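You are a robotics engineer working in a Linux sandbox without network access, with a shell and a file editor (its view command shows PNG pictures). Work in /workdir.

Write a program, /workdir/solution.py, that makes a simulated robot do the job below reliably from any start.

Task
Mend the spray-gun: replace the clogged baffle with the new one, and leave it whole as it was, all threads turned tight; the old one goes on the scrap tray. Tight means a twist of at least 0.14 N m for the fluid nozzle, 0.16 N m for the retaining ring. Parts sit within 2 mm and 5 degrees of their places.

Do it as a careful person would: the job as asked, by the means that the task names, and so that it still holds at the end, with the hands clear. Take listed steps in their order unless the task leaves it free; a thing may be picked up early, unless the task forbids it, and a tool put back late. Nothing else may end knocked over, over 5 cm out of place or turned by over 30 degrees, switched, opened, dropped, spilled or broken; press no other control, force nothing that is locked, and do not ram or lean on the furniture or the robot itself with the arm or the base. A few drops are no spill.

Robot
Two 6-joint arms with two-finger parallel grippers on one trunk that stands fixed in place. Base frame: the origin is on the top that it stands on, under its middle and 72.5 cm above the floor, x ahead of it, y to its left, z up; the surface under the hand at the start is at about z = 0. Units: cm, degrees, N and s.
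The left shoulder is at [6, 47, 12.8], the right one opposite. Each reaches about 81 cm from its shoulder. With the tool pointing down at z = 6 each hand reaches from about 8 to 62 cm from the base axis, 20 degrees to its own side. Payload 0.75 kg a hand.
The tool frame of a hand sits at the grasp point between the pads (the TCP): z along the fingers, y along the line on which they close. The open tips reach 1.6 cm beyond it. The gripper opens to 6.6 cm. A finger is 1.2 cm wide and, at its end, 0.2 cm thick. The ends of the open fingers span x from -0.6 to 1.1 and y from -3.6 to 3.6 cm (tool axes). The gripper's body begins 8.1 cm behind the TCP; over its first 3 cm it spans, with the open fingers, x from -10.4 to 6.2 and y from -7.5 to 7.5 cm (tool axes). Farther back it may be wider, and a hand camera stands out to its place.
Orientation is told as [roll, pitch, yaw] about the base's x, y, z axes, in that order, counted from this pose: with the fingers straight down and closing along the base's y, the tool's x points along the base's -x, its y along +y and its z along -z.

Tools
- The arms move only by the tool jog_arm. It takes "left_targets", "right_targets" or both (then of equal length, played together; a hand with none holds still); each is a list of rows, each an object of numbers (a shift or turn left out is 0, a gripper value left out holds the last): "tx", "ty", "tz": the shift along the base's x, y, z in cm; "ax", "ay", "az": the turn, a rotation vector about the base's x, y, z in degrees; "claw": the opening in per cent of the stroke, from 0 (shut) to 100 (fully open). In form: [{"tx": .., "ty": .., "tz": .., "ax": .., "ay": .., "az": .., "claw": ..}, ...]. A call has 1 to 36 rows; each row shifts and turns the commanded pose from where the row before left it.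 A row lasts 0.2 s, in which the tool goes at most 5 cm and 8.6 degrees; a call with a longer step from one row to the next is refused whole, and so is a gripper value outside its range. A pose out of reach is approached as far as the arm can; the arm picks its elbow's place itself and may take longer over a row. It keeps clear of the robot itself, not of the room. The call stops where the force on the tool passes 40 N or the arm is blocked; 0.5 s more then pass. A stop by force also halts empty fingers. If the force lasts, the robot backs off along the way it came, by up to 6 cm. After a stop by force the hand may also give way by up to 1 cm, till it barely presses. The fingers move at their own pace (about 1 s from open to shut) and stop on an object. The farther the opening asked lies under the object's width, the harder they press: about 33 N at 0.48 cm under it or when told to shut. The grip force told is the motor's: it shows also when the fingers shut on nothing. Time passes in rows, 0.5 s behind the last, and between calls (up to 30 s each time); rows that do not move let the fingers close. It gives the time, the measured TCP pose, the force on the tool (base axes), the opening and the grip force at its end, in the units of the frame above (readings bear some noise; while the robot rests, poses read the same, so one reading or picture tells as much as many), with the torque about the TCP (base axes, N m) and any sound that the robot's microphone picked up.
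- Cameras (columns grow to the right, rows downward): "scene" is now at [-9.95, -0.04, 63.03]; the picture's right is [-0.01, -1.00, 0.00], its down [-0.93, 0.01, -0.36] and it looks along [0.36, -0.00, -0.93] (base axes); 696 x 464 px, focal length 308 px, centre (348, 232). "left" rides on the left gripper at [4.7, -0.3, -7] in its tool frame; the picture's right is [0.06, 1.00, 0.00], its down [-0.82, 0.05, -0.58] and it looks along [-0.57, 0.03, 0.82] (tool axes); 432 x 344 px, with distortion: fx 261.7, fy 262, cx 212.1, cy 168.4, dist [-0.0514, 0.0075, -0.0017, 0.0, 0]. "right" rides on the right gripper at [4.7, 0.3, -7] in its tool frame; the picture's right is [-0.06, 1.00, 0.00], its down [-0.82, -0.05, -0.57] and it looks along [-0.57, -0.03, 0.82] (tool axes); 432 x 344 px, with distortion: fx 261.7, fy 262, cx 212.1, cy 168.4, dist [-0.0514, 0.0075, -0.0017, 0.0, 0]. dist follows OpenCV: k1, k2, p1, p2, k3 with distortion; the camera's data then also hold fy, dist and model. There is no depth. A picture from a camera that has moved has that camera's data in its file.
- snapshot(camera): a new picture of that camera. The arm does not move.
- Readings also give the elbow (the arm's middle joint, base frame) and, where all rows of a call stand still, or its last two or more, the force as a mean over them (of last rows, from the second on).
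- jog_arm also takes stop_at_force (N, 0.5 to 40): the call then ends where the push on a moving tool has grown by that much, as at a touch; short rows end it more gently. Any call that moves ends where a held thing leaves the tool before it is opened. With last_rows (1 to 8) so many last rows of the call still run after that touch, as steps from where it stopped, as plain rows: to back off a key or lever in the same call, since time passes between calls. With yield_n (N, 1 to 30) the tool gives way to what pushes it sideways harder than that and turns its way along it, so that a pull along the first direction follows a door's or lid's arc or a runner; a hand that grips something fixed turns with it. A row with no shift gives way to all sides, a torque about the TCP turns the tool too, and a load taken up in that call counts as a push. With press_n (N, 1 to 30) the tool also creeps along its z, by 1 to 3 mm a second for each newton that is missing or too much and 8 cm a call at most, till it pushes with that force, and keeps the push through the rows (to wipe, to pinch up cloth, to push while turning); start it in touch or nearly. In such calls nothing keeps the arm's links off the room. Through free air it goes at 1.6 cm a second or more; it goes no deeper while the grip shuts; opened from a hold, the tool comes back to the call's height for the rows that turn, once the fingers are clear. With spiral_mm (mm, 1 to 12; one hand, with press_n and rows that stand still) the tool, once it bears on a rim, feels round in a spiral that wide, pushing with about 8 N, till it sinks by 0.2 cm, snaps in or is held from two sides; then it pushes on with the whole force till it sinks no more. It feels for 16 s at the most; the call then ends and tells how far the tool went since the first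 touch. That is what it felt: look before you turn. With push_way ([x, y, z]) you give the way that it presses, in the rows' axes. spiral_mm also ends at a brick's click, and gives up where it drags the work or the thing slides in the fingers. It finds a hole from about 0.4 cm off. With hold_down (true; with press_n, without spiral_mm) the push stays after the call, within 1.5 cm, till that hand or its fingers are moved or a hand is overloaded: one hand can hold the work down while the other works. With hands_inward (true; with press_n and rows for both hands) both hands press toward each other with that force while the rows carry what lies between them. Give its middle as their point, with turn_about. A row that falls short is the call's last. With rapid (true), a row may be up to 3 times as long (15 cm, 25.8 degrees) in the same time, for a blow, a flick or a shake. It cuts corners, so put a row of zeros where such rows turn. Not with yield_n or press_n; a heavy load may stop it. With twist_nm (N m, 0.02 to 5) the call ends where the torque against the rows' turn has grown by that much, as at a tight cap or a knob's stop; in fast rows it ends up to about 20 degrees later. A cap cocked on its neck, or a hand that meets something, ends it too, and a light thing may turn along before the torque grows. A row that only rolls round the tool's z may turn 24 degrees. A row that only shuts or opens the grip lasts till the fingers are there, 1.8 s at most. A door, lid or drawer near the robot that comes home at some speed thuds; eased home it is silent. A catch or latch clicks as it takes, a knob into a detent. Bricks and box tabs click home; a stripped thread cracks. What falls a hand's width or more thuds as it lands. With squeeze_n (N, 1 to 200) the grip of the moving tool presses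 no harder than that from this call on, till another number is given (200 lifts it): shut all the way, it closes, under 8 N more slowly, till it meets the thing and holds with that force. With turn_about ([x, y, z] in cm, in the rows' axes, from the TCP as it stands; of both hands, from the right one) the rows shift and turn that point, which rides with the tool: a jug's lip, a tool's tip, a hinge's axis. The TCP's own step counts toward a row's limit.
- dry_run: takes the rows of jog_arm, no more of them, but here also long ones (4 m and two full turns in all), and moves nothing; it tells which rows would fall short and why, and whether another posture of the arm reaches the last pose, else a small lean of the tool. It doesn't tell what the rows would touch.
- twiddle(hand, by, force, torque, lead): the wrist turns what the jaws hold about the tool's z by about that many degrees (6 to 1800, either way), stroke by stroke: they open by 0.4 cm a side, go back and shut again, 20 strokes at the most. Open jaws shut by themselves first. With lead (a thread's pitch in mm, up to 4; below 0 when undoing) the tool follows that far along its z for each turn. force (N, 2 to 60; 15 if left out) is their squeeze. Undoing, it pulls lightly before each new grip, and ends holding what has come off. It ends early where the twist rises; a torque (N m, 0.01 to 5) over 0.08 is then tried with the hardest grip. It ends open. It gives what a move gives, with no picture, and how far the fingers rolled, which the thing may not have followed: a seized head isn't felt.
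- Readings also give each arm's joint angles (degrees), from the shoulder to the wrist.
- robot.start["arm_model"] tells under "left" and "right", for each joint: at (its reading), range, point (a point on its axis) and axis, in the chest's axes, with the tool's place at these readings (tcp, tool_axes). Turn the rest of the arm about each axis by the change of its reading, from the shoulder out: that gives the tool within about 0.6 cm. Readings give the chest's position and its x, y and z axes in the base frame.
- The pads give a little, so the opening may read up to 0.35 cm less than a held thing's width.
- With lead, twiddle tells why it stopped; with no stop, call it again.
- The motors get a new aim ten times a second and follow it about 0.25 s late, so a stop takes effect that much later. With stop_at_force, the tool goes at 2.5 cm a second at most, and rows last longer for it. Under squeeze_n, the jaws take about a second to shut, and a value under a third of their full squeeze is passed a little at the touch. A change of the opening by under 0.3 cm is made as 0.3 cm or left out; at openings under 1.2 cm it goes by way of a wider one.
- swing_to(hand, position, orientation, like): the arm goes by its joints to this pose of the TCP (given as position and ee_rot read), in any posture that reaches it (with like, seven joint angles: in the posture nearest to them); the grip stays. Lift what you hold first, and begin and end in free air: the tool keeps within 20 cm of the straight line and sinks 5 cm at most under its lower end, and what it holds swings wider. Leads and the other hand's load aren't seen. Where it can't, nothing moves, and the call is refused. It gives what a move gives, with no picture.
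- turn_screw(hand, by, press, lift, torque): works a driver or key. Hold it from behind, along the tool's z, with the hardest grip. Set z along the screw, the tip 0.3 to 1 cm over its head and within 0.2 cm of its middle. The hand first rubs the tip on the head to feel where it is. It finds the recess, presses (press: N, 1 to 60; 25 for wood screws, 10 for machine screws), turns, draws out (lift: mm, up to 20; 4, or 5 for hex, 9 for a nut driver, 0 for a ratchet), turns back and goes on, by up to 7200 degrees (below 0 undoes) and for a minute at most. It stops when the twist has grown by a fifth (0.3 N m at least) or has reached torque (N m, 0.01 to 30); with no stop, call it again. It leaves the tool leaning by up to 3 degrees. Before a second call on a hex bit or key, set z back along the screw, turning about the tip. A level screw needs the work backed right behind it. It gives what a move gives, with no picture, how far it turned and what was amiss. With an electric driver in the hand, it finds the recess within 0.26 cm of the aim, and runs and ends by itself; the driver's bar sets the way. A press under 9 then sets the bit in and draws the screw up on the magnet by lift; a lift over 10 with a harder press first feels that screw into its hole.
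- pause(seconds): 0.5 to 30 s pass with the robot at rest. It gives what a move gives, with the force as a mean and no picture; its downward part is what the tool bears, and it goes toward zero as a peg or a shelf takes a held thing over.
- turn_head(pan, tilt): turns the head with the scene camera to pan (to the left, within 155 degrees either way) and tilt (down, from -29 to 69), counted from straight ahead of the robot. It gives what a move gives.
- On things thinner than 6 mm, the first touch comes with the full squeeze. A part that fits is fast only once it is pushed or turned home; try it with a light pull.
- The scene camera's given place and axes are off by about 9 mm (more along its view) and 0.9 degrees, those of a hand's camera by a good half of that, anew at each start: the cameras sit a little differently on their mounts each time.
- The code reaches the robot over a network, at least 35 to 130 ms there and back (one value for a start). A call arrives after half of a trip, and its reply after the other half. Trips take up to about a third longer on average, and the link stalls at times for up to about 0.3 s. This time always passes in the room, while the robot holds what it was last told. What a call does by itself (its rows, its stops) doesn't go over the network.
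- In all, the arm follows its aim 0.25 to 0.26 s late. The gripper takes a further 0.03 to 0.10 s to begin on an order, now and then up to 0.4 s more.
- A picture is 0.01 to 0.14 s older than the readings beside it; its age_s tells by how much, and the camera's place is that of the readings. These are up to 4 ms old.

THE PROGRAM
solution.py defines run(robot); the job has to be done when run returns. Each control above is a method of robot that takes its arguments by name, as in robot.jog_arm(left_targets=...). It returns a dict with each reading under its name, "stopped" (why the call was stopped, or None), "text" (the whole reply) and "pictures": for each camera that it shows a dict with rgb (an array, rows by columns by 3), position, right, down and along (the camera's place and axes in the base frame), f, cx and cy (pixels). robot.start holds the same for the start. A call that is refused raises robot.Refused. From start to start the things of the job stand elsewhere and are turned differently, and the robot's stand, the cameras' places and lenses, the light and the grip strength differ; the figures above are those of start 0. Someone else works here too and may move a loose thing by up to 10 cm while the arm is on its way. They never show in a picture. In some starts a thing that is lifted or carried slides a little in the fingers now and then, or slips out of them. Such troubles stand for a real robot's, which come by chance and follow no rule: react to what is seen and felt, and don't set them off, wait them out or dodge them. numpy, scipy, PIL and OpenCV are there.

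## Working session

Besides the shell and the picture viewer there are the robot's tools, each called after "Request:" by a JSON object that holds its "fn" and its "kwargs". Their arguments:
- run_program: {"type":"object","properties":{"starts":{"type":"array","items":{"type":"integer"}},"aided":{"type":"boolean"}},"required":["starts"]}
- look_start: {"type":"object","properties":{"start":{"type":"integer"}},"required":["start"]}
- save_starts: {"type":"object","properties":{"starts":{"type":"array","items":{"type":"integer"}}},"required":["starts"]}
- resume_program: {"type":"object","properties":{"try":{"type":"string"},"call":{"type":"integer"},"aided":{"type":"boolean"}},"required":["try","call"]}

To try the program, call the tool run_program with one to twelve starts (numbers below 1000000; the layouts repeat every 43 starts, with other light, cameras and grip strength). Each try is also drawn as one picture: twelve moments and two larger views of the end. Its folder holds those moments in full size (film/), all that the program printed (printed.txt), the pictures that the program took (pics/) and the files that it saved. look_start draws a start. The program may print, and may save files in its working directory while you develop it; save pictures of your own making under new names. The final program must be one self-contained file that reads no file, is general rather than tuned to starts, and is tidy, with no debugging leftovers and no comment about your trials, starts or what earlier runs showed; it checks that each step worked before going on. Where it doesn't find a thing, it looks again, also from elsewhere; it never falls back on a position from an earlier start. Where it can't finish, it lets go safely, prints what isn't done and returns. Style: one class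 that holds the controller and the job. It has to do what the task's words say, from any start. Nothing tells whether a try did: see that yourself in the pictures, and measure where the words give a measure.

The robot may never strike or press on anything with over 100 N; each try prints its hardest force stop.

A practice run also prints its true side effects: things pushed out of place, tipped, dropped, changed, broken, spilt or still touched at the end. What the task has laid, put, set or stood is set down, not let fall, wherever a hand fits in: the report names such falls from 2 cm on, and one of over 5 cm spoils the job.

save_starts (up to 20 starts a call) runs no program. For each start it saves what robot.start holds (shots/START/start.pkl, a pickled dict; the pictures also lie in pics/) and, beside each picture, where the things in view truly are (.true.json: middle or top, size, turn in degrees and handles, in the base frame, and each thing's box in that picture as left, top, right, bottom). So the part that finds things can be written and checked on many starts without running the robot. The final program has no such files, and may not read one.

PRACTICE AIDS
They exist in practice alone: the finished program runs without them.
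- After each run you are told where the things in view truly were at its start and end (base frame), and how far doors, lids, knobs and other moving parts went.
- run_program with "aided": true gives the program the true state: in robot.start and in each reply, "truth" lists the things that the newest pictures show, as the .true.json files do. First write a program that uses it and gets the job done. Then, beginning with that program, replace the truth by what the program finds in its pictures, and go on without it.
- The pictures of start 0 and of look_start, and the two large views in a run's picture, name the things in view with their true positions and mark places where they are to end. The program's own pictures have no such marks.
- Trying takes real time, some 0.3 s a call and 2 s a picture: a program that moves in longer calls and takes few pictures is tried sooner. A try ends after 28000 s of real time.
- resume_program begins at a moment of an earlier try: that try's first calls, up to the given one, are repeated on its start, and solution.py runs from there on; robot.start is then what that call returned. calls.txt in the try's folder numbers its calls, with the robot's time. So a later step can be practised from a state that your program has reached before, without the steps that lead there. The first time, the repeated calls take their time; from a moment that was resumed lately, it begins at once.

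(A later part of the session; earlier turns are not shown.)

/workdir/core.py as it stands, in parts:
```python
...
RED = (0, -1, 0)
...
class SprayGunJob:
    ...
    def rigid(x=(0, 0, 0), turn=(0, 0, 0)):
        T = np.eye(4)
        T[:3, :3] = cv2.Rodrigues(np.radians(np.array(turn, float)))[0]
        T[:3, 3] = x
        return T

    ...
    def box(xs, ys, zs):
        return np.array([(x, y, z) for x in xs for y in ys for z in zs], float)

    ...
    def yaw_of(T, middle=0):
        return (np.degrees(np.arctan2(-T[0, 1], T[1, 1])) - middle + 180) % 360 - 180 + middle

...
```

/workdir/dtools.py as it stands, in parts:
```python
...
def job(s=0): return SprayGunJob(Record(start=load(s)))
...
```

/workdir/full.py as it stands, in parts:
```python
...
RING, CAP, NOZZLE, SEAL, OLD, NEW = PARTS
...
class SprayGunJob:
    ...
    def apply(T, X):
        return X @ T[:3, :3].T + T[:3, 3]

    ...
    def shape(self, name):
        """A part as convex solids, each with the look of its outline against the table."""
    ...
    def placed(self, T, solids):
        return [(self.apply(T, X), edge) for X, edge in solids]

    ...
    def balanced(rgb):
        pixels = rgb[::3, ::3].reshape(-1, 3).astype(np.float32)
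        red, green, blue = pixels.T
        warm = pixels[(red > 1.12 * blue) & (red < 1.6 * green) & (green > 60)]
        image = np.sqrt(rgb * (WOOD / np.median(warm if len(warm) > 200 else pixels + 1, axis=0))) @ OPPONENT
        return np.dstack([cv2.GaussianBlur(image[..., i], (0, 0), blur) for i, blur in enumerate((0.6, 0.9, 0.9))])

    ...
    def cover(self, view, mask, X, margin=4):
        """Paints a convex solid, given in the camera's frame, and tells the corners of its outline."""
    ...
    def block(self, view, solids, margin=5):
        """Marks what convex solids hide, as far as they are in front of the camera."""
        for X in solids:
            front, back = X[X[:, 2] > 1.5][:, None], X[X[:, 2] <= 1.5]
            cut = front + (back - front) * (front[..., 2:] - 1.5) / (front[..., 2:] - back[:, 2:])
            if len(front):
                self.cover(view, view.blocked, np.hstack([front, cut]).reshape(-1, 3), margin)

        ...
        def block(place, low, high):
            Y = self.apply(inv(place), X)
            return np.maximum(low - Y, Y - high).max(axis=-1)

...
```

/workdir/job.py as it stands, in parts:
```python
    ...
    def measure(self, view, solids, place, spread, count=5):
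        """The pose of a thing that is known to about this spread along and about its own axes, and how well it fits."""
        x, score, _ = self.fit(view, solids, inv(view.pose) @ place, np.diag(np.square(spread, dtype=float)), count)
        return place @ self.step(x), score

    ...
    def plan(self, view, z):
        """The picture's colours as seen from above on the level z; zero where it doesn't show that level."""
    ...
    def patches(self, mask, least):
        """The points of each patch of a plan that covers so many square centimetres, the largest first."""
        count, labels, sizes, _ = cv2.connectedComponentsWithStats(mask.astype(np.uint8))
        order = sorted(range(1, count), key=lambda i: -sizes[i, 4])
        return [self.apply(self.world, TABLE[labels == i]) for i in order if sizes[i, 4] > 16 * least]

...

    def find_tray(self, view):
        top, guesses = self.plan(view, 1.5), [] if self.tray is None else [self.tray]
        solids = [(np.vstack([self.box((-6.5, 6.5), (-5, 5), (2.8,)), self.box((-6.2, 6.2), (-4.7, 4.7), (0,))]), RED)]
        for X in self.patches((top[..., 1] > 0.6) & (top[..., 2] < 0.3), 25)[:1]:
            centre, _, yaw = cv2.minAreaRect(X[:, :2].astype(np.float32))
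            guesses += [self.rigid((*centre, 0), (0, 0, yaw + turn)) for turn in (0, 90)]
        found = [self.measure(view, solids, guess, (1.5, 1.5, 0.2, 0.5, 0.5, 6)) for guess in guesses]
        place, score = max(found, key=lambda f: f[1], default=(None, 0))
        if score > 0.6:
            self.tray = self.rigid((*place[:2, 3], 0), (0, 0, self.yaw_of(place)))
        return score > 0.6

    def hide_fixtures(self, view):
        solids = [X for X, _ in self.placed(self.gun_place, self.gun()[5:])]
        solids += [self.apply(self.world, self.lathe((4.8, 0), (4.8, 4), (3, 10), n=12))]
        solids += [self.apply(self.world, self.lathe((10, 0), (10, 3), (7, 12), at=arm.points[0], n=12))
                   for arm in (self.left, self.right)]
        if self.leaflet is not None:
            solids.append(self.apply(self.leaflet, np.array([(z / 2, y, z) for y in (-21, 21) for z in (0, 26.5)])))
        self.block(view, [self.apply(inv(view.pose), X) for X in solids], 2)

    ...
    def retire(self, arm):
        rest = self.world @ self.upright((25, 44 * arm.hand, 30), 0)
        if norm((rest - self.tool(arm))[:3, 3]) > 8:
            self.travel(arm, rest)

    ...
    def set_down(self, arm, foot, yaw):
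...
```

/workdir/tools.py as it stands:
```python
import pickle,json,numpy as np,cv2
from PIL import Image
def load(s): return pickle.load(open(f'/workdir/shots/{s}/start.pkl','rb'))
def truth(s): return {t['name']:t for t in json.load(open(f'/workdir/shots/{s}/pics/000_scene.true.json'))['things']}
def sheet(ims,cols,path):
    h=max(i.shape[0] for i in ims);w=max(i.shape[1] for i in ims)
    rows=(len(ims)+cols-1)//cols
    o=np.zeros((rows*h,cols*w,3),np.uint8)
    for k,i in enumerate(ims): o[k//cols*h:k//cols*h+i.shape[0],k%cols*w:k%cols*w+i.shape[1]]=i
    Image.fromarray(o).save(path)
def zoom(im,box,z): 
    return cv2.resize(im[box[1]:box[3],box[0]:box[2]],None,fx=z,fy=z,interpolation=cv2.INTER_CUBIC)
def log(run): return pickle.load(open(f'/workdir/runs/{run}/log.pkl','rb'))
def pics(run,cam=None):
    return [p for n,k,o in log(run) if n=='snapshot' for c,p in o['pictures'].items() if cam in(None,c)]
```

```bash
cd /workdir; sed -n 860,1140p solution.py
```

```text
    def grasp_lying(self, name, yaw, lean):
        """A grasp on the table. A part that has toppled is taken at its waist, and the yaw counts from its axis."""
        place, tilt = self.lying[name], self.fallen.get(name)
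        if not tilt:
            return self.grasp(name, place[:3, 3], yaw, lean)
        waist = self.apply(self.resting(name, tilt), np.array([0, 0, PARTS[name].waist]))
        return place @ self.upright(waist, yaw, lean) @ self.rigid((-0.3, 0, -1))

    def best_grasp(self, arm, name):
        """Of the yaws and leans that have room: the nearest to the usual ones, or the best to right a toppled part."""
        tilt, X, options = self.fallen.get(name), self.hand_points(PARTS[name].width + 1.8), []
        if tilt:
            ways = [(20 + abs(lean) / 8 if tilt < 180 and yaw % 180 else lean / (10 if yaw < 180 else -10), yaw, lean)
                    for yaw in range(0, 360, 15) for lean in range(-36, 37, 12)]
        else:
            usual = -90 * arm.hand + (name == CAP) * self.yaw_of(self.lying[name])
            ways = [(abs(turn) / 90 + abs(lean) / 8, usual + turn * arm.hand, lean)
                    for lean in (0, 15, -15, 30, 42) for turn in range(-165, 181, 15)]
        for cost, yaw, lean in ways:
            T = self.grasp_lying(name, yaw, lean)
            poses = [self.raised(T, z) for z in (0, 3, 6, 9)] + [self.backed(T, 4), self.backed(T, 8)]
            room = self.room(np.array([self.apply(T, X) for T in poses]), name).min()
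            if room > -0.2:
                options.append((cost + 4 * max(0, 1.8 - room) + self.misses * self.random.random(), yaw, lean))
        for _, yaw, lean in sorted(options):
            if self.reaches(arm, self.grasp_lying(name, yaw, lean)):
                return yaw, lean
        self.lose_track(name)
        raise RuntimeError("the %s can't be reached" % name)

    def reaches(self, arm, T):
        return self.joints_for(arm, self.route(arm, [self.raised(T, 9), self.backed(T, 8), T], 8)) is not None

    def free_spot(self, arm, leans=(0,)):
        """A place near the gun, a yaw and a lean at which the hand has room to set its part down."""
        name = arm.held
        spots = np.array([(x, y * arm.hand, 0) for x in range(-34, 25, 2) for y in range(-4, 36)], float)
        from_shoulder = norm((spots - self.apply(self.world, arm.points[0]))[:, :2], axis=1)
        fit = (from_shoulder > 20) & (from_shoulder < 50) & (spots[:, 0] - self.world[0, 3] > -10)
        spots, from_shoulder = spots[fit], from_shoulder[fit]
        cost = norm(spots, axis=1) + 1.5 * np.maximum(0, 27 - from_shoulder)
        cost += 1.5 * np.maximum(0, 18 - norm(spots - self.world[:3, 3], axis=1))
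        for other, place in self.lying.items():
            cost += 4 * np.maximum(0, (11 if other == NEW else 8) - norm(spots - place[:3, 3], axis=1))
        for lean in leans:
            options = []
            for turn in (0, -45, 45, -90, 90) + (135, 180, -135) * bool(lean):
                yaw = (turn - 90) * arm.hand
                X = self.apply(self.grasp(name, (0, 0, 0), yaw, lean), self.hand_points(PARTS[name].width + 1.8))
                X = np.vstack([X, self.lathe((3, 0), n=8)])
                room = np.min([self.room(spots[:, None] + X + (0, 0, z)) for z in (0, 8, 16)], axis=0)
                total = cost + 8 * np.maximum(0, 3 - room) + abs(turn) / 10
                options += [(total[i], i, yaw) for i in np.flatnonzero(room > 1)]
            for _, i, yaw in sorted(options)[:200]:
                T = self.grasp(name, spots[i], yaw, lean)
                if self.reaches(arm, T) and self.way_to(arm, self.raised(T, 6), 20):
                    return spots[i], yaw, lean
        raise RuntimeError("there is no room for the %s" % name)

    # handling
    def push(self, arm):
        return self.now[arm.name + "_ft_force"][2]

    def lower(self, arm, goal, step=0.2, force=8):
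        """Sinks by small steps towards a pose, steering against drift; tells whether something bore the tool."""
        z, drift = self.tool(arm)[2, 3], np.zeros(2)
        while z > goal[2, 3] + 0.01:
            z = max(goal[2, 3], z - step)
            self.follow(arm, [self.moved(goal, np.r_[-drift, z - goal[2, 3], 0, 0, 0])], free=False)
            T = self.tool(arm)
            drift, short = np.clip(drift + 0.5 * (T - goal)[:2, 3], -0.15, 0.15), T[2, 3] - z
            if self.push(arm) > force + 8 or short > 0.15 and self.push(arm) > force or short > 0.6:
                return True
        return False

    def close_on(self, arm, name, place, askew=False):
        arm.held, arm.hold = name, inv(self.tool(arm)) @ place
        self.follow(arm, [self.tool(arm)], free=False, slack=True)
        self.grip(arm, 0)
        arm.hold[1, 3] = 0
        if not (self.holds(arm) or askew and self.opening(arm) > 0.5):
            self.let_go(arm)
            raise RuntimeError("the fingers didn't get the %s" % name)

    def let_go(self, arm):
        self.follow(arm, [self.tool(arm)], free=False, slack=True)
        gap, arm.held = max(PARTS[arm.held].width, self.opening(arm)) + 1.4, None
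        self.grip(arm, gap)

    def sink_to(self, arm, T):
        if self.go(arm, T, pace=0.6, stop_at_force=18):
            raise RuntimeError("the fingers met something")

    def spot(self, arm, name):
        """Looks for a part from the hand; tells how far it is from where it was thought to be, or None."""
        view = self.look(arm)
        self.hide_fixtures(view)
        found = self.locate(view, name)
        if not found:
            return None
        place, tilt = found
        before, self.lying[name] = self.lying.get(name, place), place
        if name in self.fallen:
            self.fallen[name] = tilt
        return norm((place - before)[:2, 3])

    def pick_up(self, arm, name):
        """Comes down on a part, looking on the way, and breaks off if it lies otherwise than planned for."""
        if name not in self.lying:
            self.search(name)
        part, tilt, way = PARTS[name], self.fallen.get(name, 0), self.best_grasp(arm, name)

        def pose(z):
            return self.raised(self.grasp_lying(name, *way), z)

        def stays(within):
            before, shift = pose(0), self.spot(arm, name)
            if shift is None:
                self.lose_track(name)
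                return False
            turned = norm(self.gap_between(before, pose(0))[3:])
            same = shift < within and turned < 15 * within and self.fallen.get(name, 0) == tilt
            self.false_starts += not same and tilt > 0
            return same

        self.travel(arm, self.backed(pose(0), 8), min(STROKE, part.width + 1.8))
        if not stays(2):
            return
        self.go(arm, pose((part.width if tilt else part.height) + 0.8), pace=1.5)
        if not stays(1):
            return
        self.sink_to(arm, pose(0.55))
        if not tilt and not stays(0.8):
            return
        self.trim(arm, pose(0.4), 0.08, 0.12, 0.7)
        self.lower(arm, pose(0))
        self.false_starts = 0
        askew = 0 < tilt < 180 and way[0] % 180 != 0
        self.close_on(arm, name, self.lying[name] @ self.resting(name, tilt), askew)
        del self.lying[name], self.vacant[:]
        self.go(arm, self.raised(self.tool(arm), 5), pace=1)
        if tilt:
            side, righting = -1 if way[0] >= 180 else 1, tilt - 90 if tilt > 100 else tilt
            self.lay_down(arm, (way[1], 0) if askew else side * np.minimum((38, 26, 14, 0), righting + side * way[1]))
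            self.misses += 1
        else:
            self.misses = 0
            self.fallen.pop(name, None)
            self.check_hold(arm)

    def carrying(self, arm, foot, yaw):
        """The tool's pose at this yaw that has the held part upright on a point."""
        T = self.rigid(foot) @ inv(arm.hold)
        return self.rigid(foot, (0, 0, yaw - self.yaw_of(T))) @ inv(arm.hold)

    def set_down(self, arm, foot, yaw):
        name = arm.held
        self.check_hold(arm)
        self.go(arm, self.carrying(arm, foot + (0, 0, 2.5), yaw), pace=1.5, stop_at_force=18)
        self.check_hold(arm)
        self.sink_to(arm, self.carrying(arm, foot + (0, 0, 0.9), yaw))
        landed = self.lower(arm, self.carrying(arm, foot - (0, 0, 1.5), yaw))
        self.check_grip(arm)
        place = self.tool(arm) @ arm.hold
        if not landed or place[2, 3] > foot[2] + 0.75:
            raise RuntimeError("the %s doesn't stand where it should" % name)
        self.follow(arm, [self.raised(self.tool(arm), 0.12)], free=False)
        self.let_go(arm)
        self.lying[name] = self.rigid(place[:3, 3], (0, 0, self.yaw_of(place)))
        self.go(arm, self.raised(self.tool(arm), 7), pace=1.5)
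        self.spot(arm, name)

    def park(self, arm):
        self.survey()
        foot, yaw, _ = self.free_spot(arm)
        self.travel(arm, self.carrying(arm, foot + (0, 0, 6), yaw))
        self.set_down(arm, foot, yaw)

    def lay_down(self, arm, leans=(0,)):
        """Lowers a part, however it sits in the fingers, until the table bears it, and lets it settle there."""
        name, (foot, yaw, lean) = arm.held, self.free_spot(arm, leans)
        T = self.grasp(name, foot, yaw, lean)
        self.travel(arm, self.raised(T, 6))
        self.sink_to(arm, self.raised(T, 3))
        self.lower(arm, self.raised(T, -1.5), 0.25)
        self.let_go(arm)
        self.lying[name], self.fallen[name] = self.rigid(foot), 0
        self.go(arm, self.raised(self.tool(arm), 8), pace=1.5)
        self.spot(arm, name)

    # work on the gun
    def calibrate(self, arm, stations):
        for x, yaw, lean in stations:
            for aside in (0, 0, 0), (1, 1, 1), (-1, -1, 2):
                self.travel(arm, self.upright(np.add(x, aside), yaw, lean))
                if self.sight(arm, self.look(arm), 0.48):
                    break
            else:
                raise RuntimeError("the gun isn't where it was seen")

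    def centre(self, arm, view):
        """The bare nozzle shows best where the axis is; from then on the arm's calibration is kept."""
        part, spread = PARTS[NOZZLE], (0.15, 0.15, 0.1, 0.3, 0.3, 3)
        place, score = self.measure(view, self.shape(NOZZLE), self.rigid((0, 0, part.seat)), spread)
        if score > 0.55:
            arm.cal[6:9] -= place[:3, 3] + part.height / 2 * place[:3, 2] - (0, 0, part.seat + part.height / 2)
        arm.centred = True

    def hover(self, arm, name, z, yaw, lean=0):
        """Brings the open fingers just over a part on the gun and gives the picture from there."""
        T = self.grasp(name, (0, 0, z), yaw, lean)
        self.travel(arm, self.raised(T, least=20), PARTS[name].width + 1.5)
        if not arm.centred:
            self.sight(arm, self.look(arm))
        self.go(arm, self.raised(T, 2.2), pace=1.5)
        view = self.look(arm)
        if not arm.centred and self.sight(arm, view) and name == NOZZLE:
            self.centre(arm, view)
        return view

    def reach_for(self, arm, name, z, yaw, lean=0):
        self.hover(arm, name, z, yaw, lean)
        T = self.grasp(name, (0, 0, z), yaw, lean)
        self.sink_to(arm, self.raised(T, 0.15))
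        self.trim(arm, T, 0.08, 0.1, 0.7)
        self.close_on(arm, name, self.rigid((0, 0, z)) @ self.gun_place)

    def take_deeper(self, arm):
        """Eases the grip, sinks until the fingertips meet the ledge under the part, and grips again just over it."""
        part = PARTS[arm.held]
        self.grip(arm, part.width + 0.15)
        self.lower(arm, self.raised(self.tool(arm), -0.6), 0.15)
        for _ in range(4):
            self.follow(arm, [self.raised(self.tool(arm), 0.13)], free=False)
            if self.grip(arm, 0) < part.width - 0.1:
                break
            self.grip(arm, part.width + 0.4)
        self.close_on(arm, arm.held, self.rigid((0, 0, part.seat)))

    def take_hold_again(self, arm, z, yaw):
        name = arm.held
        self.let_go(arm)
        start = self.yaw_of(self.tool(arm))
        yaws = np.linspace(start, yaw, int(abs(yaw - start) / 8) + 2)[1:]
        self.follow(arm, [self.grasp(name, (0, 0, z), y) for y in yaws])
        self.trim(arm, self.grasp(name, (0, 0, z), yaw), 0.1, 0.12, 1)
        self.close_on(arm, name, self.rigid((0, 0, z)))

    def turn(self, arm, start, end, press=0.0, pace=7.5, **options):
        """Turns the held part about its axis, following its thread; press is how far it is led below that."""
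        foot, pitch = (self.tool(arm) @ arm.hold)[:3, 3] - (0, 0, press), PARTS[arm.held].pitch
        yaws = np.linspace(start, end, int(np.ceil(abs(end - start) / pace)) + 1)
        poses = [self.upright(foot + (0, 0, (y - start) / 360 * pitch), y) @ self.rigid(-arm.hold[:3, 3]) for y in yaws]
        stopped = self.follow(arm, poses, free=False, slack=not press, **options)
        self.check_grip(arm)
        return stopped

    def comes_free(self, arm):
        start = self.tool(arm)
        for rise in np.arange(0.2, 1.3, 0.2):
            self.follow(arm, [self.raised(start, rise)], free=False)
            risen = self.tool(arm)[2, 3] - start[2, 3]
            if self.push(arm) < -12:
                break
            if risen > 0.5:
                return True
        self.follow(arm, [start], free=False, slack=True)
        return False

    def take_off(self, arm, name, yaw=-90, lean=0):
        part = PARTS[name]
        self.reach_for(arm, name, part.seat + self.undone * part.pitch, -100 if part.pitch else yaw, lean)
        if name == OLD and not self.misses:
            self.take_deeper(arm)
        while part.pitch and not (self.undone >= 2.5 and self.comes_free(arm)):
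            if self.undone > 7:
                raise RuntimeError("the %s doesn't come off" % name)
            if self.yaw_of(self.tool(arm)) > 0:
                self.take_hold_again(arm, part.seat + min(self.undone, 3) * part.pitch, -100)
            self.turn(arm, -100, 80)
```

```bash
cd /workdir; sed -n 1140,1400p solution.py
```

```text
            self.turn(arm, -100, 80)
            self.undone += 0.5
        T = self.tool(arm)
        self.go(arm, self.raised(T, part.entry + 0.6 - (T @ arm.hold)[2, 3]), pace=0.4, free=False)
        self.turns.setdefault(name, min(self.undone, 3))
        self.dismounted()
        self.fallen.pop(name, None)
        self.misses = 0
        self.go(arm, self.raised(self.tool(arm), least=OVERHEAD), pace=1)
        self.check_hold(arm)

    def take_off_baffle(self, arm):
        self.retire(self.left)
        self.calibrate(arm, [((0, -15, 26), 80, 5), ((0, -10, 22), 80, 15)])
        leans = [lean for lean in (10, 18, 26, 34)
                 if self.joints_for(arm, self.route(arm, [self.upright((0, 1, 23), 80, lean)])) is not None]
        if not leans:
            raise RuntimeError("the gun is out of reach")
        self.calibrate(arm, [((0, -5, 21), 80, leans[0])])
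        self.take_off(arm, OLD, 80, leans[0])

    def scrap(self, arm):
        self.survey()
        before = self.tray
        self.travel(arm, self.carrying(arm, before[:3, 3] + (0, 0, 10), 60))
        if not self.find_tray(self.check_hold(arm)) and not self.misses:
            self.misses += 1
            self.retire(arm)
        elif norm((self.tray - before)[:2, 3]) < 2.5:
            self.set_down(arm, self.tray[:3, 3] + (0, 0, 0.4), 60)
            self.misses = 0
            self.retire(arm)

    def aim(self, arm, z, aside=(0, 0)):
        """The tool's pose that has the held part on the gun's axis, turned as it belongs."""
        T = self.carrying(arm, (*aside, z), -90)
        period = {CAP: 180, NEW: 45}.get(arm.held)
        off = (self.yaw_of(self.gun_place) - self.yaw_of(T @ arm.hold) + 10) % period - 10 if period else 0
        return self.carrying(arm, (*aside, z), off - 90)

    def put_on(self, arm):
        name, part = arm.held, PARTS[arm.held]
        rest = part.seat + 3 * part.pitch
        self.travel(arm, self.raised(self.aim(arm, 0), least=OVERHEAD))
        self.check_hold(arm)
        self.go(arm, self.aim(arm, 17.3 if name == RING else part.entry + 1.5), pace=1.5)
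        self.check_hold(arm)
        if name == RING:
            self.trim(arm, self.aim(arm, 17.1), 0.1, 0.15, 0.7)
        self.sink_to(arm, self.aim(arm, part.entry + 0.4))
        for attempt in range(14):
            self.check_hold(arm)
            aside = 0.022 * np.sqrt(2 * attempt) * np.array([np.cos(2.4 * attempt), np.sin(2.4 * attempt)])
            self.trim(arm, self.aim(arm, part.entry + 0.18, aside), 0.03, 0.08, 0.6)
            if name != RING:
                self.dip(arm, 0.4)
                aside = (self.tool(arm) @ arm.hold)[:2, 3]
            for force in 8, 12, 16:
                self.lower(arm, self.aim(arm, rest - 0.6, aside), force=force)
                self.check_grip(arm)
                *aside, z = (self.tool(arm) @ arm.hold)[:3, 3]
                if z < rest + 0.25:
                    self.mounted(name)
                    return
                if z > part.entry - 0.6:
                    break
            self.go(arm, self.aim(arm, part.entry + 0.35), pace=0.4, free=False)
        raise RuntimeError("the %s doesn't go on" % name)

    def mounted(self, name):
        self.fitted.append(name)
        self.loose, self.undone = PARTS[name].pitch > 0 and NEW in self.fitted, self.turns.get(name, 0)

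    def dismounted(self):
        self.fitted.pop()
        self.loose, self.undone = False, 0

    def dip(self, arm, by):
        """Sinks by the shoulder alone, which at the gun's height adds no sideways drift."""
        q = self.joints(arm)
        q[1] -= by / self.forward(arm, q)[1][2, 1]
        self.drive(arm, [q], free=False)

    def twist(self, arm):
        return self.now[arm.name + "_torque"][2]

    def screw_down(self, arm):
        """Gives the top part one stroke: in one go while it is far from its seat, then by steps that feel the twist."""
        name = self.fitted[-1]
        part, yaw = PARTS[name], 80
        z = part.seat + max(self.undone, 0) * part.pitch
        if arm.held:
            self.take_hold_again(arm, z, yaw)
        else:
            self.reach_for(arm, name, z, yaw)
        while yaw > -100 and self.loose:
            step = min(yaw + 100, max(360 * (self.undone - 0.2), 8 if self.twist(arm) < 0.2 else 2.5))
            self.turn(arm, yaw, yaw - step, 0.35 if self.undone > 0.4 else 0.1)
            yaw, self.undone = yaw - step, self.undone - step / 360
            if self.twist(arm) > part.twist:
                self.call("pause", seconds=0.5)
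                self.loose = self.twist(arm) < part.twist - 0.02
        if self.undone > 0.4 and not self.loose or self.undone < -4:
            self.let_go(arm)
            self.undone, self.loose = np.clip(self.undone, 0, 3), False
            self.clear(arm)
            self.take_off(arm, name)
        elif not self.loose:
            print("The %s is tight: the wrist reads %.2f N m." % (name, self.twist(arm)))
        elif name == RING and self.undone == 1:
            self.clear(arm)
            self.straighten_cap(arm)

    def cap_turn(self, arm):
        """How far the horns of the cap are turned from their place."""
        view, seat = self.hover(arm, CAP, PARTS[CAP].seat, -90), self.rigid((0, 0, PARTS[CAP].seat)) @ self.gun_place
        top = [(self.lathe((1.55, 0.9), (1.55, 1.95)), None), (self.lathe((1.54, 2.05)), LIGHT)] + self.shape(CAP)[2:]
        found = [self.measure(view, top, seat @ self.rigid(turn=(0, 0, yaw)), (0.1, 0.1, 0.1, 0.3, 0.3, 10), 3)
                 for yaw in range(-75, 90, 25)]
        place, score = max(found, key=lambda f: f[1])
        if score < 0.4:
            raise RuntimeError("the air cap isn't seen on the gun")
        return (self.yaw_of(inv(seat) @ place) + 90) % 180 - 90

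    def straighten_cap(self, arm, within=2.5):
        for _ in range(4):
            off = self.cap_turn(arm)
            if abs(off) < within:
                return True
            self.reach_for(arm, CAP, PARTS[CAP].seat + 0.5, off / 2 - 70)
            self.turn(arm, off / 2 - 70, -off / 2 - 70, pace=2)
            self.clear(arm)
        return False

    # the job
    def begin(self):
        for arm in (self.left, self.right):
            self.go(arm, self.upright((25, 44 * arm.hand, 32), 0), gap=STROKE)
        for pan, tilt in HEAD_POSES:
            self.call("turn_head", pan=pan, tilt=tilt)
            view = self.scene()
            if self.find_gun(view):
                break
        else:
            raise RuntimeError("the gun wasn't found")
        self.find_leaflet(view)
        if not self.look_round(lambda: self.tray is not None):
            raise RuntimeError("the scrap tray wasn't found")
        for arm in (self.left, self.right):
            self.calibrate_mount(arm)
        self.calibrate(self.left, [((0, 9, 27), -90, 0), ((0, 4, 22.5), -90, 0), ((-4, 0, 23), 0, 0),
                                   ((0, -3, 21.5), 80, 0), ((0, 2, 20.5), -90, 0)])

    def clear(self, arm):
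        """Lifts the hand out from among things; what is on the gun is let go first."""
        if arm.held in self.fitted:
            self.let_go(arm)
        T = self.tool(arm)
        height = OVERHEAD if norm(T[:2, 3]) < 4 else 10
        if T[2, 3] < height - 1.5:
            self.go(arm, self.raised(T, least=height), pace=1)

    def recover(self, arm):
        """Empties the hand and gets it clear. A part lost over the gun counts as on it till it isn't felt there."""
        name, T = arm.held, self.tool(arm)
        aside, z = norm(T[:2, 3]), T[2, 3]
        if name and self.opening(arm) < (PARTS[name].width - 0.8 if aside < 2 and z < 19 else 0.5):
            self.let_go(arm)
            self.fallen[name] = 0
            if name not in self.fitted and aside < 12 and z > 14:
                self.mounted(name)
        elif not name and aside < 4 and self.fallen.keys() & self.fitted:
            self.dismounted()
        self.clear(arm)
        if arm.held:
            self.lay_down(arm)

    def scrapped(self):
        """A baffle that fell into the tray is to be set down anew, unless the hand can't get at it."""
        inside = OLD in self.lying and np.all(np.abs((inv(self.tray) @ self.lying[OLD])[:2, 3]) < (6, 4.5))
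        return inside and (OLD not in self.fallen or self.misses > 2)

    def next_step(self):
        """Does what the state of the work calls for; tells whether there was anything to do."""
        left, right, lost = self.left, self.right, [name for name in self.missing() if name != OLD]
        fell_back = self.fallen.keys() & self.fitted
        if self.loose and not fell_back:
            self.screw_down(left)
            return True
        for arm in (left, right):
            self.clear(arm)
        if right.held:
            self.scrap(right)
        elif OLD in self.fitted and left.held:
            self.park(left)
        elif lost:
            self.search(lost[0])
        elif self.fitted == [OLD]:
            self.take_off_baffle(right)
        elif OLD in self.fitted or fell_back:
            self.take_off(left, self.fitted[-1])
        elif left.held:
            self.put_on(left)
        else:
            self.retire(right)
            self.survey()
            if len(self.fitted) < 5:
                self.pick_up(left, (NEW, SEAL, NOZZLE, CAP, RING)[len(self.fitted)])
            elif not self.scrapped():
                self.retire(left)
                self.pick_up(right, OLD)
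            else:
                if not self.straighten_cap(left, 3):
                    print("Not done: the air cap's horns aren't straight.")
                self.retire(left)
                return False
        return True

    def work(self):
        troubles = 0
        for _ in range(120):
            try:
                if not self.next_step():
                    return
            except (RuntimeError, self.robot.Refused) as trouble:
                troubles, self.misses = troubles + 1, self.misses + 1
                if troubles > 15 or self.misses > 8:
                    raise
                print("Trying again: %s." % trouble)
                for arm in (self.left, self.right):
                    with suppress(RuntimeError, self.robot.Refused):
                        self.recover(arm)
        raise RuntimeError("the work doesn't get on")

    def give_up(self, trouble):
        print("Giving up: %s." % trouble)
        for arm in (self.left, self.right):
            for action in (self.recover, self.retire):
                with suppress(RuntimeError, self.robot.Refused):
                    action(arm)
        if not self.scrapped():
            print("Not done: the clogged baffle isn't on the scrap tray.")
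        for name in (NEW, SEAL, NOZZLE, CAP, RING):
            if name not in self.fitted:
                print("Not done: the %s isn't on the gun." % name)
        if self.fitted and (self.loose or self.undone > 0.4):
            print("Not done: the %s isn't tight." % self.fitted[-1])

    def run(self):
        try:
            self.begin()
            self.work()
            print("The gun is whole again, and the clogged baffle lies on the scrap tray.")
        except Exception as trouble:
            self.give_up(trouble)


def run(robot):
    SprayGunJob(robot).run()
```

```bash
cd /workdir; cat t34.py; cat t34a.py; cat mkfinal.py; nproc; ls runs | tail -5
```

```text
from dtools import *
J=job(0); R=[]
for run,i,v,st in pickle.load(open('tmp/trayviews.pkl','rb')):
    for k,x in st.items(): setattr(J,k,x)
    v=Record(**v); v.image=J.balanced(v.rgb); keep=J.tray; J.fitted=v.fitted
    J.block(v,[X for X,_ in J.placed(inv(v.mount)@v.hold,J.shape(OLD))],7)
    r=[]
    for shift in ((0,0,0),(0,0,0),(4,3,0)):
        J.tray=J.rigid(shift)@keep; ok=J.find_tray(v); r.append(norm((J.tray-keep)[:2,3]) if ok else -1)
    R.append((run,i,np.round(r,2)))
a=np.array([r[2] for r in R])
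for b in (a[:,:2],a[:,2]): print(b.size,'fail',(b<0).sum(),'mean',b[b>=0].mean(),'>1:',(b>1).sum(),'>2:',(b>2).sum())
for r in R:
    if r[2].max()>1 or r[2].min()<0: print(r)
from dtools import *
import glob,os
out=[]
for r in sorted(glob.glob('runs/02[0-6]*')):
    try: log,views,st=pickle.load(open(r+'/dev.pkl','rb'))
    except Exception as e: continue
    for i,v in enumerate(views):
        if v['arm']=='right' and v['held']==OLD and norm((v['tool']-st['tray'])[:2,3])<4 and v['tool'][2,3]>9:
            out.append((os.path.basename(r),i,v,st)); break
pickle.dump(out,open('tmp/trayviews.pkl','wb')); print(len(out))
src=open('core.py').read()+'\n'+open('job.py').read()+'\n\ndef run(robot):\n    SprayGunJob(robot).run()\n'
open('solution.py','w').write(src)
2
027_start194
027_start195
027_start196
027_start197
027_start198
```

```bash
cd /workdir; cp core.py core_v10.py; cp job.py job_v8.py; grep -n "def find_tray" core.py job.py; python3 - <<'E'
import re
for f in ('core.py','job.py'):
    s=open(f).read()
    old=s[s.find("    def find_tray(self, view):"):s.find("    def hide_fixtures(self, view):")] if "def find_tray" in s else None
    if old:
        new='''    def find_tray(self, view):
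        """Its last place is preferred to places that fit about as well."""
        top, found = self.plan(view, 1.5), []
        guesses = [] if self.tray is None else [(self.tray, 0.5, 0.1), (self.tray, 1.5, 0)]
        solids = [(np.vstack([self.box((-6.5, 6.5), (-5, 5), (2.8,)), self.box((-6.2, 6.2), (-4.7, 4.7), (0,))]), RED)]
        for X in self.patches((top[..., 1] > 0.6) & (top[..., 2] < 0.3), 25)[:1]:
            centre, _, yaw = cv2.minAreaRect(X[:, :2].astype(np.float32))
            guesses += [(self.rigid((*centre, 0), (0, 0, yaw + turn)), 1.5, 0) for turn in (0, 90)]
        for guess, spread, credit in guesses:
            place, score = self.measure(view, solids, guess, (spread, spread, 0.2, 0.5, 0.5, 6))
            found += [(score + credit, place)] * bool(score > 0.6)
        if found:
            place = max(found, key=lambda f: f[0])[1]
            self.tray = self.rigid((*place[:2, 3], 0), (0, 0, self.yaw_of(place)))
        return bool(found)

'''
        s=s.replace(old,new)
    old='''        elif norm((self.tray - before)[:2, 3]) < 2.5:
            self.set_down(arm, self.tray[:3, 3] + (0, 0, 0.4), 60)
            self.misses = 0
            self.retire(arm)
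'''
    if old in s: print('scrap in',f)
    open(f,'w').write(s)
E
cat dtools.py | head -40; cat mk.py
```

```text
job.py:119:    def find_tray(self, view):
scrap in job.py
import pickle,sys,numpy as np,cv2,importlib
from types import SimpleNamespace as Record
from tools import load,truth,sheet,zoom,Image
from numpy.linalg import inv,norm
np.set_printoptions(precision=2,suppress=True,linewidth=220)
open('/workdir/full.py','w').write(open('/workdir/core.py').read()+'\n'+open('/workdir/job.py').read())
import full
from full import *
def job(s=0): return SprayGunJob(Record(start=load(s)))
def devlog(run):
    log,views,st=pickle.load(open(f'/workdir/runs/{run}/dev.pkl','rb'))
    V=[Record(**v) for v in views]
    for v in V: v.image=SprayGunJob.balanced(v.rgb)
    J=job(0)
    for k,x in st.items(): setattr(J,k,x)
    return J,V,log
def draw(J,v,solids=None,pose=None,box=None,z=2,flip=None,gam=.7,uv=None):
    im=cv2.resize((255*(v.rgb/255.)**gam).astype(np.uint8),None,fx=z,fy=z,interpolation=cv2.INTER_CUBIC)
    if solids is not None: uv=J.project(v,J.apply(pose,J.outline(v,solids,pose,3,blocked=False)[:,:3]))
    for q in (uv if uv is not None else []): cv2.circle(im,tuple(int(a) for a in np.clip(((q+.5)*z-.5)*16,-1e6,1e6)),14,(0,255,0),-1,cv2.LINE_AA,4)
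    if box: im=im[max(0,box[1])*z:box[3]*z,max(0,box[0])*z:box[2]*z]
    if flip or flip is None and v.arm!='scene': im=im[::-1,::-1]
    return np.ascontiguousarray(im)
def around(J,v,X,r):
    u=J.project(v,J.apply(inv(v.pose),np.array(X,float))).astype(int); return (u[0]-r,u[1]-r,u[0]+r,u[1]+r)
def tpose(J,v,name):
    t=v.truth[name]; c=np.array(t['centre'])-J.g; c[2]=t['foot_top_z'][0]
    return J.gun_place@J.rigid(c,(0,0,t['yaw']+90))
import sys
from tools import truth
src=open('core.py').read()+'\n'+open('job.py').read()
open('full.py','w').write(src)
L={s:truth(s)['new baffle']['centre'][:2] for s in range(20)}
open('solution.py','w').write(src+'\nLAYOUTS=%r\n'%L+open('dev.py').read()+''.join(open(f).read() for f in sys.argv[1:]))
```

```bash
cd /workdir; python3 - <<'E'
s=open('job.py').read()
old='''        elif norm((self.tray - before)[:2, 3]) < 2.5:
            self.set_down('''
new='''        elif norm((self.tray - before)[:2, 3]) > 2.5 and self.misses < 3:
            self.misses += 1
        else:
            self.set_down('''
assert old in s
s=s.replace(old,new)
open('job.py','w').write(s)
E
time python3 t34.py
```

```text
154 fail 0 mean 0.3288311688311688 >1: 2 >2: 0
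77 fail 3 mean 1.032162162162162 >1: 17 >2: 10
('020_start20', 41, array([0.16, 0.16, 4.54]))
('021_start110', 44, array([0.3 , 0.29, 1.05]))
('021_start112', 104, array([0.3 , 0.27, 4.63]))
('021_start113', 108, array([0.3 , 0.3 , 1.49]))
('021_start129', 41, array([0.25, 0.25, 4.64]))
('022_start130', 43, array([0.09, 0.09, 1.65]))
('022_start134', 44, array([ 0.2 ,  0.21, -1.  ]))
('022_start139', 45, array([0.31, 0.13, 4.47]))
('023_start146', 43, array([0.17, 0.17, 1.07]))
('023_start151', 43, array([ 0.22,  0.22, -1.  ]))
('024_start172', 40, array([0.33, 0.33, 4.58]))
('025_start172', 51, array([0.32, 0.32, 4.61]))
('025_start178', 46, array([0.37, 0.37, 1.1 ]))
('025_start179', 48, array([0.29, 0.29, 4.59]))
('026_start172', 99, array([0.47, 0.47, 4.56]))
('026_start178', 46, array([0.36, 0.36, 1.36]))
('026_start179', 48, array([0.27, 0.28, 4.6 ]))
('026_start180', 43, array([1.85, 1.85, 1.85]))
('026_start181', 48, array([ 0.43,  0.43, -1.  ]))
('026_start182', 42, array([0.11, 0.11, 4.49]))
real	5m26.550s
user	5m21.380s
sys	0m3.683s
```

```bash
cd /workdir; cat > t35.py <<'E'
from dtools import *
import sys
half=int(sys.argv[1])
J=job(0); R=[]
for run,i,v,st in pickle.load(open('tmp/trayviews.pkl','rb'))[half::2]:
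    for k,x in st.items(): setattr(J,k,x)
    v=Record(**v); v.image=J.balanced(v.rgb); keep=J.tray; J.fitted=v.fitted
    J.block(v,[X for X,_ in J.placed(inv(v.mount)@v.hold,J.shape(OLD))],7)
    top=J.plan(v,1.5)
    B=np.vstack([J.box((-6.5, 6.5), (-5, 5), (2.8,)), J.box((-6.2, 6.2), (-4.7, 4.7), (0,))])
    L=np.maximum(v.image[...,0],0.4)+0.02
    red=(v.image[...,1]>0.6*L)&(v.image[...,2]<0.3*L)&(v.blocked==0)
    C=[]
    G=[('last',keep,1.5),('last',keep,1.5),('tight',keep,0.5)]
    for n,sh in (('s1',(4,3,0)),('s2',(-3,2,0)),('s3',(0,-4,0))):
        G+=[(n,J.rigid(sh)@keep,1.5),(n+'t',J.rigid(sh)@keep,0.5)]
    for X in J.patches((top[..., 1] > 0.6) & (top[..., 2] < 0.3), 25)[:1]:
        centre, _, yaw = cv2.minAreaRect(X[:, :2].astype(np.float32))
        G += [('patch',J.rigid((*centre, 0), (0, 0, yaw + turn)), 1.5) for turn in (0, 90)]
    for n,g,s in G:
        place,score=J.measure(v,[(B,RED)],g,(s,s,0.2,0.5,0.5,6))
        m=np.zeros_like(v.blocked); J.cover(v,m,J.apply(inv(v.pose)@place,B),1)
        m=(m>0)&(v.blocked==0)
        C.append((n,score,(m&red).sum()/max(1,(m|red).sum()),(inv(keep)@place)[:2,3]))
    R.append((run,i,C))
pickle.dump(R,open(f'tmp/t35_{half}.pkl','wb'))
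E
python3 -c "import dtools"; (OMP_NUM_THREADS=1 python3 t35.py 0 & sleep 3; OMP_NUM_THREADS=1 python3 t35.py 1; wait); ls -la tmp/t35*
```

```text
-rw-r--r-- 1 agent agent 42135 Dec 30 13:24 tmp/t35_0.pkl
-rw-r--r-- 1 agent agent 41058 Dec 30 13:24 tmp/t35_1.pkl
```

```bash
cd /workdir; cat > t36.py <<'E'
import pickle,numpy as np
from numpy.linalg import norm
R=pickle.load(open('tmp/t35_0.pkl','rb'))+pickle.load(open('tmp/t35_1.pkl','rb'))
def ev(w,credit,tight,thr=0.6,ithr=0):
    out=[]
    for names in (('last','tight'),('s1','s1t'),('s2','s2t'),('s3','s3t')):
        e=[]
        for run,i,C in R:
            seen=set(); c=[]
            for n,s,iou,d in C:
                if n=='last' and n in seen: continue
                seen.add(n)
                if (n==names[0] or n=='patch' or tight and n==names[1]) and s>thr and iou>ithr: c.append((s+w*iou+credit*(n==names[1]),norm(d)))
            e.append(max(c)[1] if c else -1)
        e=np.array(e); out.append('%s f%d m%.2f >1:%d >2:%d'%(names[0],(e<0).sum(),e[e>=0].mean(),(e>1).sum(),(e>2).sum()))
    print(w,credit,tight,thr,ithr,' | '.join(out))
for w in (0,1,2,4):
    for credit,tight in ((0,0),(0,1),(0.05,1),(0.1,1)): ev(w,credit,tight)
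for it in (0.8,0.85,0.9): ev(2,0,0,0.6,it); ev(2,0,1,0.6,it)
a=np.array([(s,iou,norm(d)) for _,_,C in R for n,s,iou,d in C if s>0.6])
for lo,hi in ((0,.6),(.6,1),(1,2),(2,3),(3,9)):
    b=a[(a[:,2]>=lo)&(a[:,2]<hi)]; print(lo,hi,len(b),np.percentile(b[:,0],(5,50,95)).round(2),np.percentile(b[:,1],(5,50,95)).round(2))
E
python3 t36.py
```

```text
0 0 0 0.6 0 last f0 m0.47 >1:6 >2:2 | s1 f6 m0.64 >1:12 >2:4 | s2 f0 m0.52 >1:8 >2:3 | s3 f5 m0.58 >1:12 >2:4
0 0 1 0.6 0 last f0 m0.44 >1:5 >2:2 | s1 f6 m0.67 >1:12 >2:4 | s2 f0 m0.52 >1:8 >2:3 | s3 f5 m0.58 >1:12 >2:4
0 0.05 1 0.6 0 last f0 m0.33 >1:1 >2:0 | s1 f6 m0.89 >1:15 >2:7 | s2 f0 m0.44 >1:5 >2:1 | s3 f5 m0.58 >1:12 >2:4
0 0.1 1 0.6 0 last f0 m0.33 >1:1 >2:0 | s1 f6 m1.12 >1:19 >2:11 | s2 f0 m0.44 >1:6 >2:1 | s3 f5 m0.59 >1:12 >2:5
1 0 0 0.6 0 last f0 m0.50 >1:7 >2:3 | s1 f6 m0.62 >1:12 >2:4 | s2 f0 m0.52 >1:9 >2:3 | s3 f5 m0.58 >1:12 >2:4
1 0 1 0.6 0 last f0 m0.47 >1:6 >2:3 | s1 f6 m0.65 >1:12 >2:4 | s2 f0 m0.52 >1:9 >2:3 | s3 f5 m0.58 >1:12 >2:4
1 0.05 1 0.6 0 last f0 m0.33 >1:1 >2:0 | s1 f6 m0.74 >1:13 >2:5 | s2 f0 m0.45 >1:6 >2:1 | s3 f5 m0.58 >1:12 >2:4
1 0.1 1 0.6 0 last f0 m0.33 >1:1 >2:0 | s1 f6 m1.00 >1:17 >2:9 | s2 f0 m0.47 >1:8 >2:1 | s3 f5 m0.58 >1:12 >2:4
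2 0 0 0.6 0 last f0 m0.53 >1:8 >2:4 | s1 f6 m0.61 >1:11 >2:4 | s2 f0 m0.51 >1:8 >2:3 | s3 f5 m0.58 >1:12 >2:4
2 0 1 0.6 0 last f0 m0.46 >1:5 >2:3 | s1 f6 m0.64 >1:11 >2:4 | s2 f0 m0.51 >1:8 >2:3 | s3 f5 m0.58 >1:12 >2:4
2 0.05 1 0.6 0 last f0 m0.33 >1:1 >2:0 | s1 f6 m0.67 >1:11 >2:4 | s2 f0 m0.44 >1:5 >2:1 | s3 f5 m0.58 >1:12 >2:4
2 0.1 1 0.6 0 last f0 m0.33 >1:1 >2:0 | s1 f6 m0.93 >1:15 >2:8 | s2 f0 m0.45 >1:6 >2:1 | s3 f5 m0.58 >1:12 >2:4
4 0 0 0.6 0 last f0 m0.51 >1:7 >2:4 | s1 f6 m0.61 >1:11 >2:4 | s2 f0 m0.52 >1:8 >2:4 | s3 f5 m0.58 >1:12 >2:4
4 0 1 0.6 0 last f0 m0.45 >1:5 >2:3 | s1 f6 m0.64 >1:11 >2:4 | s2 f0 m0.52 >1:8 >2:4 | s3 f5 m0.58 >1:12 >2:4
4 0.05 1 0.6 0 last f0 m0.33 >1:1 >2:0 | s1 f6 m0.67 >1:11 >2:4 | s2 f0 m0.45 >1:6 >2:2 | s3 f5 m0.58 >1:12 >2:4
4 0.1 1 0.6 0 last f0 m0.33 >1:1 >2:0 | s1 f6 m0.88 >1:14 >2:7 | s2 f0 m0.46 >1:7 >2:2 | s3 f5 m0.58 >1:12 >2:4
2 0 0 0.6 0.8 last f0 m0.53 >1:8 >2:4 | s1 f6 m0.61 >1:11 >2:4 | s2 f0 m0.51 >1:8 >2:3 | s3 f5 m0.58 >1:12 >2:4
2 0 1 0.6 0.8 last f0 m0.46 >1:5 >2:3 | s1 f6 m0.64 >1:11 >2:4 | s2 f0 m0.51 >1:8 >2:3 | s3 f5 m0.58 >1:12 >2:4
2 0 0 0.6 0.85 last f0 m0.53 >1:8 >2:4 | s1 f6 m0.61 >1:11 >2:4 | s2 f0 m0.51 >1:8 >2:3 | s3 f5 m0.58 >1:12 >2:4
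2 0 1 0.6 0.85 last f0 m0.46 >1:5 >2:3 | s1 f6 m0.64 >1:11 >2:4 | s2 f0 m0.51 >1:8 >2:3 | s3 f5 m0.58 >1:12 >2:4
2 0 0 0.6 0.9 last f0 m0.53 >1:8 >2:4 | s1 f7 m0.61 >1:10 >2:4 | s2 f0 m0.51 >1:8 >2:3 | s3 f6 m0.57 >1:11 >2:4
2 0 1 0.6 0.9 last f0 m0.46 >1:5 >2:3 | s1 f7 m0.63 >1:10 >2:4 | s2 f0 m0.51 >1:8 >2:3 | s3 f6 m0.57 >1:11 >2:4
0 0.6 426 [0.84 0.88 0.94] [0.98 0.99 0.99]
0.6 1 45 [0.7  0.89 0.96] [0.97 0.99 0.99]
1 2 35 [0.62 0.84 0.93] [0.78 0.97 0.99]
2 3 48 [0.61 0.73 0.91] [0.75 0.88 0.98]
3 9 38 [0.64 0.79 0.97] [0.9  0.97 1.  ]
```

```bash
cd /workdir; ls runs/027_start198 runs/026_start180; cat x2.py; sed -n 1,80p dev.py; cat runs/027_start198/printed.txt
```

```text
runs/026_start180:
calls.txt
dev.pkl
film
film.png
log.txt
pics
printed.txt
solution.py

runs/027_start198:
calls.txt
film
film.png
pics
printed.txt
solution.py
def run(robot):
    J = Dev(robot)
    say('layout', J.layout, J.g)
    try:
        J.run(); print('end', len(J.log), J.fitted, J.loose, J.scrapped())
    except Exception as e:
        say(traceback.format_exc()); print('crashed', len(J.log), repr(e))
    finally: J.save()

import pickle, time, traceback
np.set_printoptions(precision=2, suppress=True, linewidth=220)
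LOG = open('log.txt', 'w')
def say(*a): print(*a, file=LOG, flush=True)
class Dev(SprayGunJob):
    def __init__(self, robot):
        self.log = []; self.views = []; self.tr = {t['name']: t for t in robot.start.get('truth', [])}; self.depth = 0; self.scores = []
        self.g = np.array(self.tr['air cap']['centre']) * (1, 1, 0) if 'air cap' in self.tr else np.zeros(3)
        self.layout = min(LAYOUTS, key=lambda s: norm(np.array(LAYOUTS[s]) - self.tr['new baffle']['centre'][:2])) if 'new baffle' in self.tr else -1
        self.n0 = 0; self.last = dict(self.tr); self.handled = set()
        super().__init__(robot)
    def call(self, name, **k):
        if getattr(self, 'latest', None): self.latest[1].pose = self.latest[0].pose
        o = super().call(name, **k)
        self.log.append((name, k, {a: b for a, b in o.items() if a != 'pictures'}))
        if o.get('truth'):
            self.tr = {t['name']: t for t in o['truth']}
            for n, t in self.tr.items():
                b = self.last.get(n)
                if b and n not in (self.left.held, self.right.held) and n not in self.handled and norm(np.subtract(b['centre'], t['centre'])) > .6: self.say('!! MOVED', n, b['centre'], t['centre'], t['tilt'])
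                self.last[n] = t; self.handled.discard(n)
        self.handled |= {self.left.held, self.right.held}
        extra = {a: b for a, b in o.items() if not a.startswith(('left', 'right', 'chest', 'head', 'text', 'truth', 'pictures', 'time', 'stops so', 'stopped in')) and b}
        if extra: self.say('!', name, extra)
        return o
    def say(self, *a): say('%4d %6.1f' % (self.n0 + len(self.log), self.now['time_s']), '  ' * self.depth, *a)
    def keep(self, v, arm=None):
        w, v = v, Record(**{k: x for k, x in vars(v).items() if k != 'image'})
        self.views.append(v); v.n = len(self.log); v.truth = self.tr; v.fitted = list(self.fitted); v.arm = arm.name if arm else 'scene'; v.world = self.world
        v.lying = dict(self.lying); v.fallen = dict(self.fallen)
        if arm: v.gap = self.opening(arm); v.tool = self.tool(arm, v.q); v.mount = arm.mount; v.held = arm.held; v.hold = arm.hold.copy(); v.cal = arm.cal.copy(); v.cov = arm.cov.copy()
        self.latest = w, v
        return w
    def look(self, arm): return self.keep(super().look(arm), arm)
    def scene(self): return self.keep(super().scene())
    def fit(self, *a, **k):
        r = super().fit(*a, **k); self.scores.append(round(float(r[1]), 2)); return r
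    def show(self, arm, tag=''):
        o = self.now; h = arm.name; T = self.tool(arm); R = T[:3, :3]
        self.say(tag, 'p', T[:3, 3], 'zax', np.degrees(R[:2, 2]), 'yaw %.1f' % self.yaw_of(T), 'F', o[h + '_ft_force'], 'Tz', o[h + '_torque'][2], 'gap', o[h + '_finger_gap'], o[h + '_grasp_force'])
    def true(self, n):
        t = self.tr.get(n)
        return 'true %s %.2f yaw %s tilt %s' % ((np.array(t['centre']) - self.g)[:2], t['foot_top_z'][0], t['yaw'], t['tilt']) if t else 'true ?'
    def sight(self, arm, view, *a):
        self.scores = []; p = self.tool(arm); r = super().sight(arm, view, *a)
        self.say('sight', len(self.views) - 1, r, self.scores, 'change', self.gap_between(p, self.tool(arm)), 'at', self.tool(arm)[:3, 3]); return r
    def check_hold(self, arm):
        self.scores = []; r = super().check_hold(arm); P = self.tool(arm) @ arm.hold
        self.say('hold', len(self.views) - 1, arm.held, self.scores, 'in hand', arm.hold[:3, 3], 'ax', np.degrees(arm.hold[:2, 2]), 'gap', self.opening(arm), 'est', P[:3, 3], 'yaw %.1f' % self.yaw_of(P), self.true(arm.held)); return r
    def locate(self, view, name, *a):
        self.scores = []; r = super().locate(view, name, *a)
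        self.say('locate', len(self.views) - 1, self.views[-1].arm, name, *a, sorted(self.scores)[::-1][:3], r and (r[0][:3, 3], round(self.yaw_of(r[0])), r[1]), self.true(name)); return r
    def next_step(self):
        n = len(self.fitted), self.loose
        try: r = super().next_step()
        except Exception as e:
            self.depth = 0; self.say('!! ERROR', e); say(traceback.format_exc()); raise
        if len(self.fitted) > n[0] or n[1]:
            self.call('snapshot', camera='left'); self.say('placed', self.fitted[-1], self.loose, round(self.undone * 360), self.true(self.fitted[-1]), '| cap', self.true(CAP))
        return r
    def trim(self, arm, goal, *a):
        n = len(self.log); r = super().trim(arm, goal, *a)
        self.say('trim', r, len(self.log) - n, self.gap_between(goal, self.tool(arm))); return r
    def centre(self, arm, view):
        self.scores = []; c = arm.cal.copy(); super().centre(arm, view); self.say('centre', self.scores, (arm.cal - c)[6:9])
    def cap_turn(self, arm):
        self.scores = []; r = super().cap_turn(arm); self.say('cap_turn', len(self.views) - 1, '%.1f' % r, self.scores, self.true(CAP)); return r
    def save(self):
        pickle.dump((self.log, [{k: v for k, v in vars(w).items() if k != 'image'} for w in self.views],
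                     {k: v for k, v in vars(self).items() if k in ('world', 'left', 'right', 'g', 'gun_place', 'leaflet', 'tray')}), open('dev.pkl', 'wb'))
def traced(name, after=False):
    def f(self, *a, **k):
        arm = a[0] if a and isinstance(a[0], Record) and hasattr(a[0], 'axes') else None
        args = [x[:3, 3] if isinstance(x, np.ndarray) and x.shape == (4, 4) else x for x in a if not isinstance(x, Record)]
        if not after: self.say('>', name, *args)
        self.depth += not after; self.scores = []
        try: r = getattr(SprayGunJob, name)(self, *a, **k)
        finally: self.depth -= not after
        if after and arm: self.show(arm, '%s %s -> %s' % (name, ' '.join(str(x) if isinstance(x, (str, bool, np.bool_)) else str(np.round(x, 2)) for x in args), r))
The fluid nozzle is tight: the wrist reads 0.31 N m.
The retaining ring is tight: the wrist reads 0.54 N m.
The gun is whole again, and the clogged baffle lies on the scrap tray.
```

```bash
cd /workdir; cat runs/*/log.txt | grep "MOVED" | awk '{print $5,$6}' | sort | uniq -c; grep -H "MOVED scrap" runs/*/log.txt | head -20; grep -n "tray" dev.py
```

```text
      3 air cap
      3 clogged baffle
      3 fluid nozzle
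     12 new baffle
      6 retaining ring
      6 scrap tray
      6 seal ring
runs/017_start50/log.txt: 250  400.9      !! MOVED scrap tray [7.1, -25.5, 1.4] [7.8, -25.9, 1.4] 0
runs/017_start58/log.txt: 244  399.9      !! MOVED scrap tray [26.3, -22.1, 1.4] [25.7, -21.7, 1.4] 0
runs/017_start59/log.txt: 245  395.2      !! MOVED scrap tray [9.1, -25.1, 1.4] [8.5, -24.7, 1.4] 0
runs/020_start24/log.txt: 268  419.1      !! MOVED scrap tray [24.1, -20.4, 1.4] [24.8, -20.8, 1.4] 0
runs/020_start25/log.txt: 255  400.5      !! MOVED scrap tray [17.7, -18.0, 1.4] [18.3, -18.4, 1.4] 0
runs/026_start180/log.txt: 260  421.7    !! MOVED scrap tray [15.3, -22.5, 1.4] [14.0, -21.4, 1.4] 0
71:                     {k: v for k, v in vars(self).items() if k in ('world', 'left', 'right', 'g', 'gun_place', 'leaflet', 'tray')}), open('dev.pkl', 'wb'))
86:for n in 'close_on let_go sink_to lower turn comes_free dip calibrate_mount find_gun find_tray travel best_grasp free_spot'.split():
```

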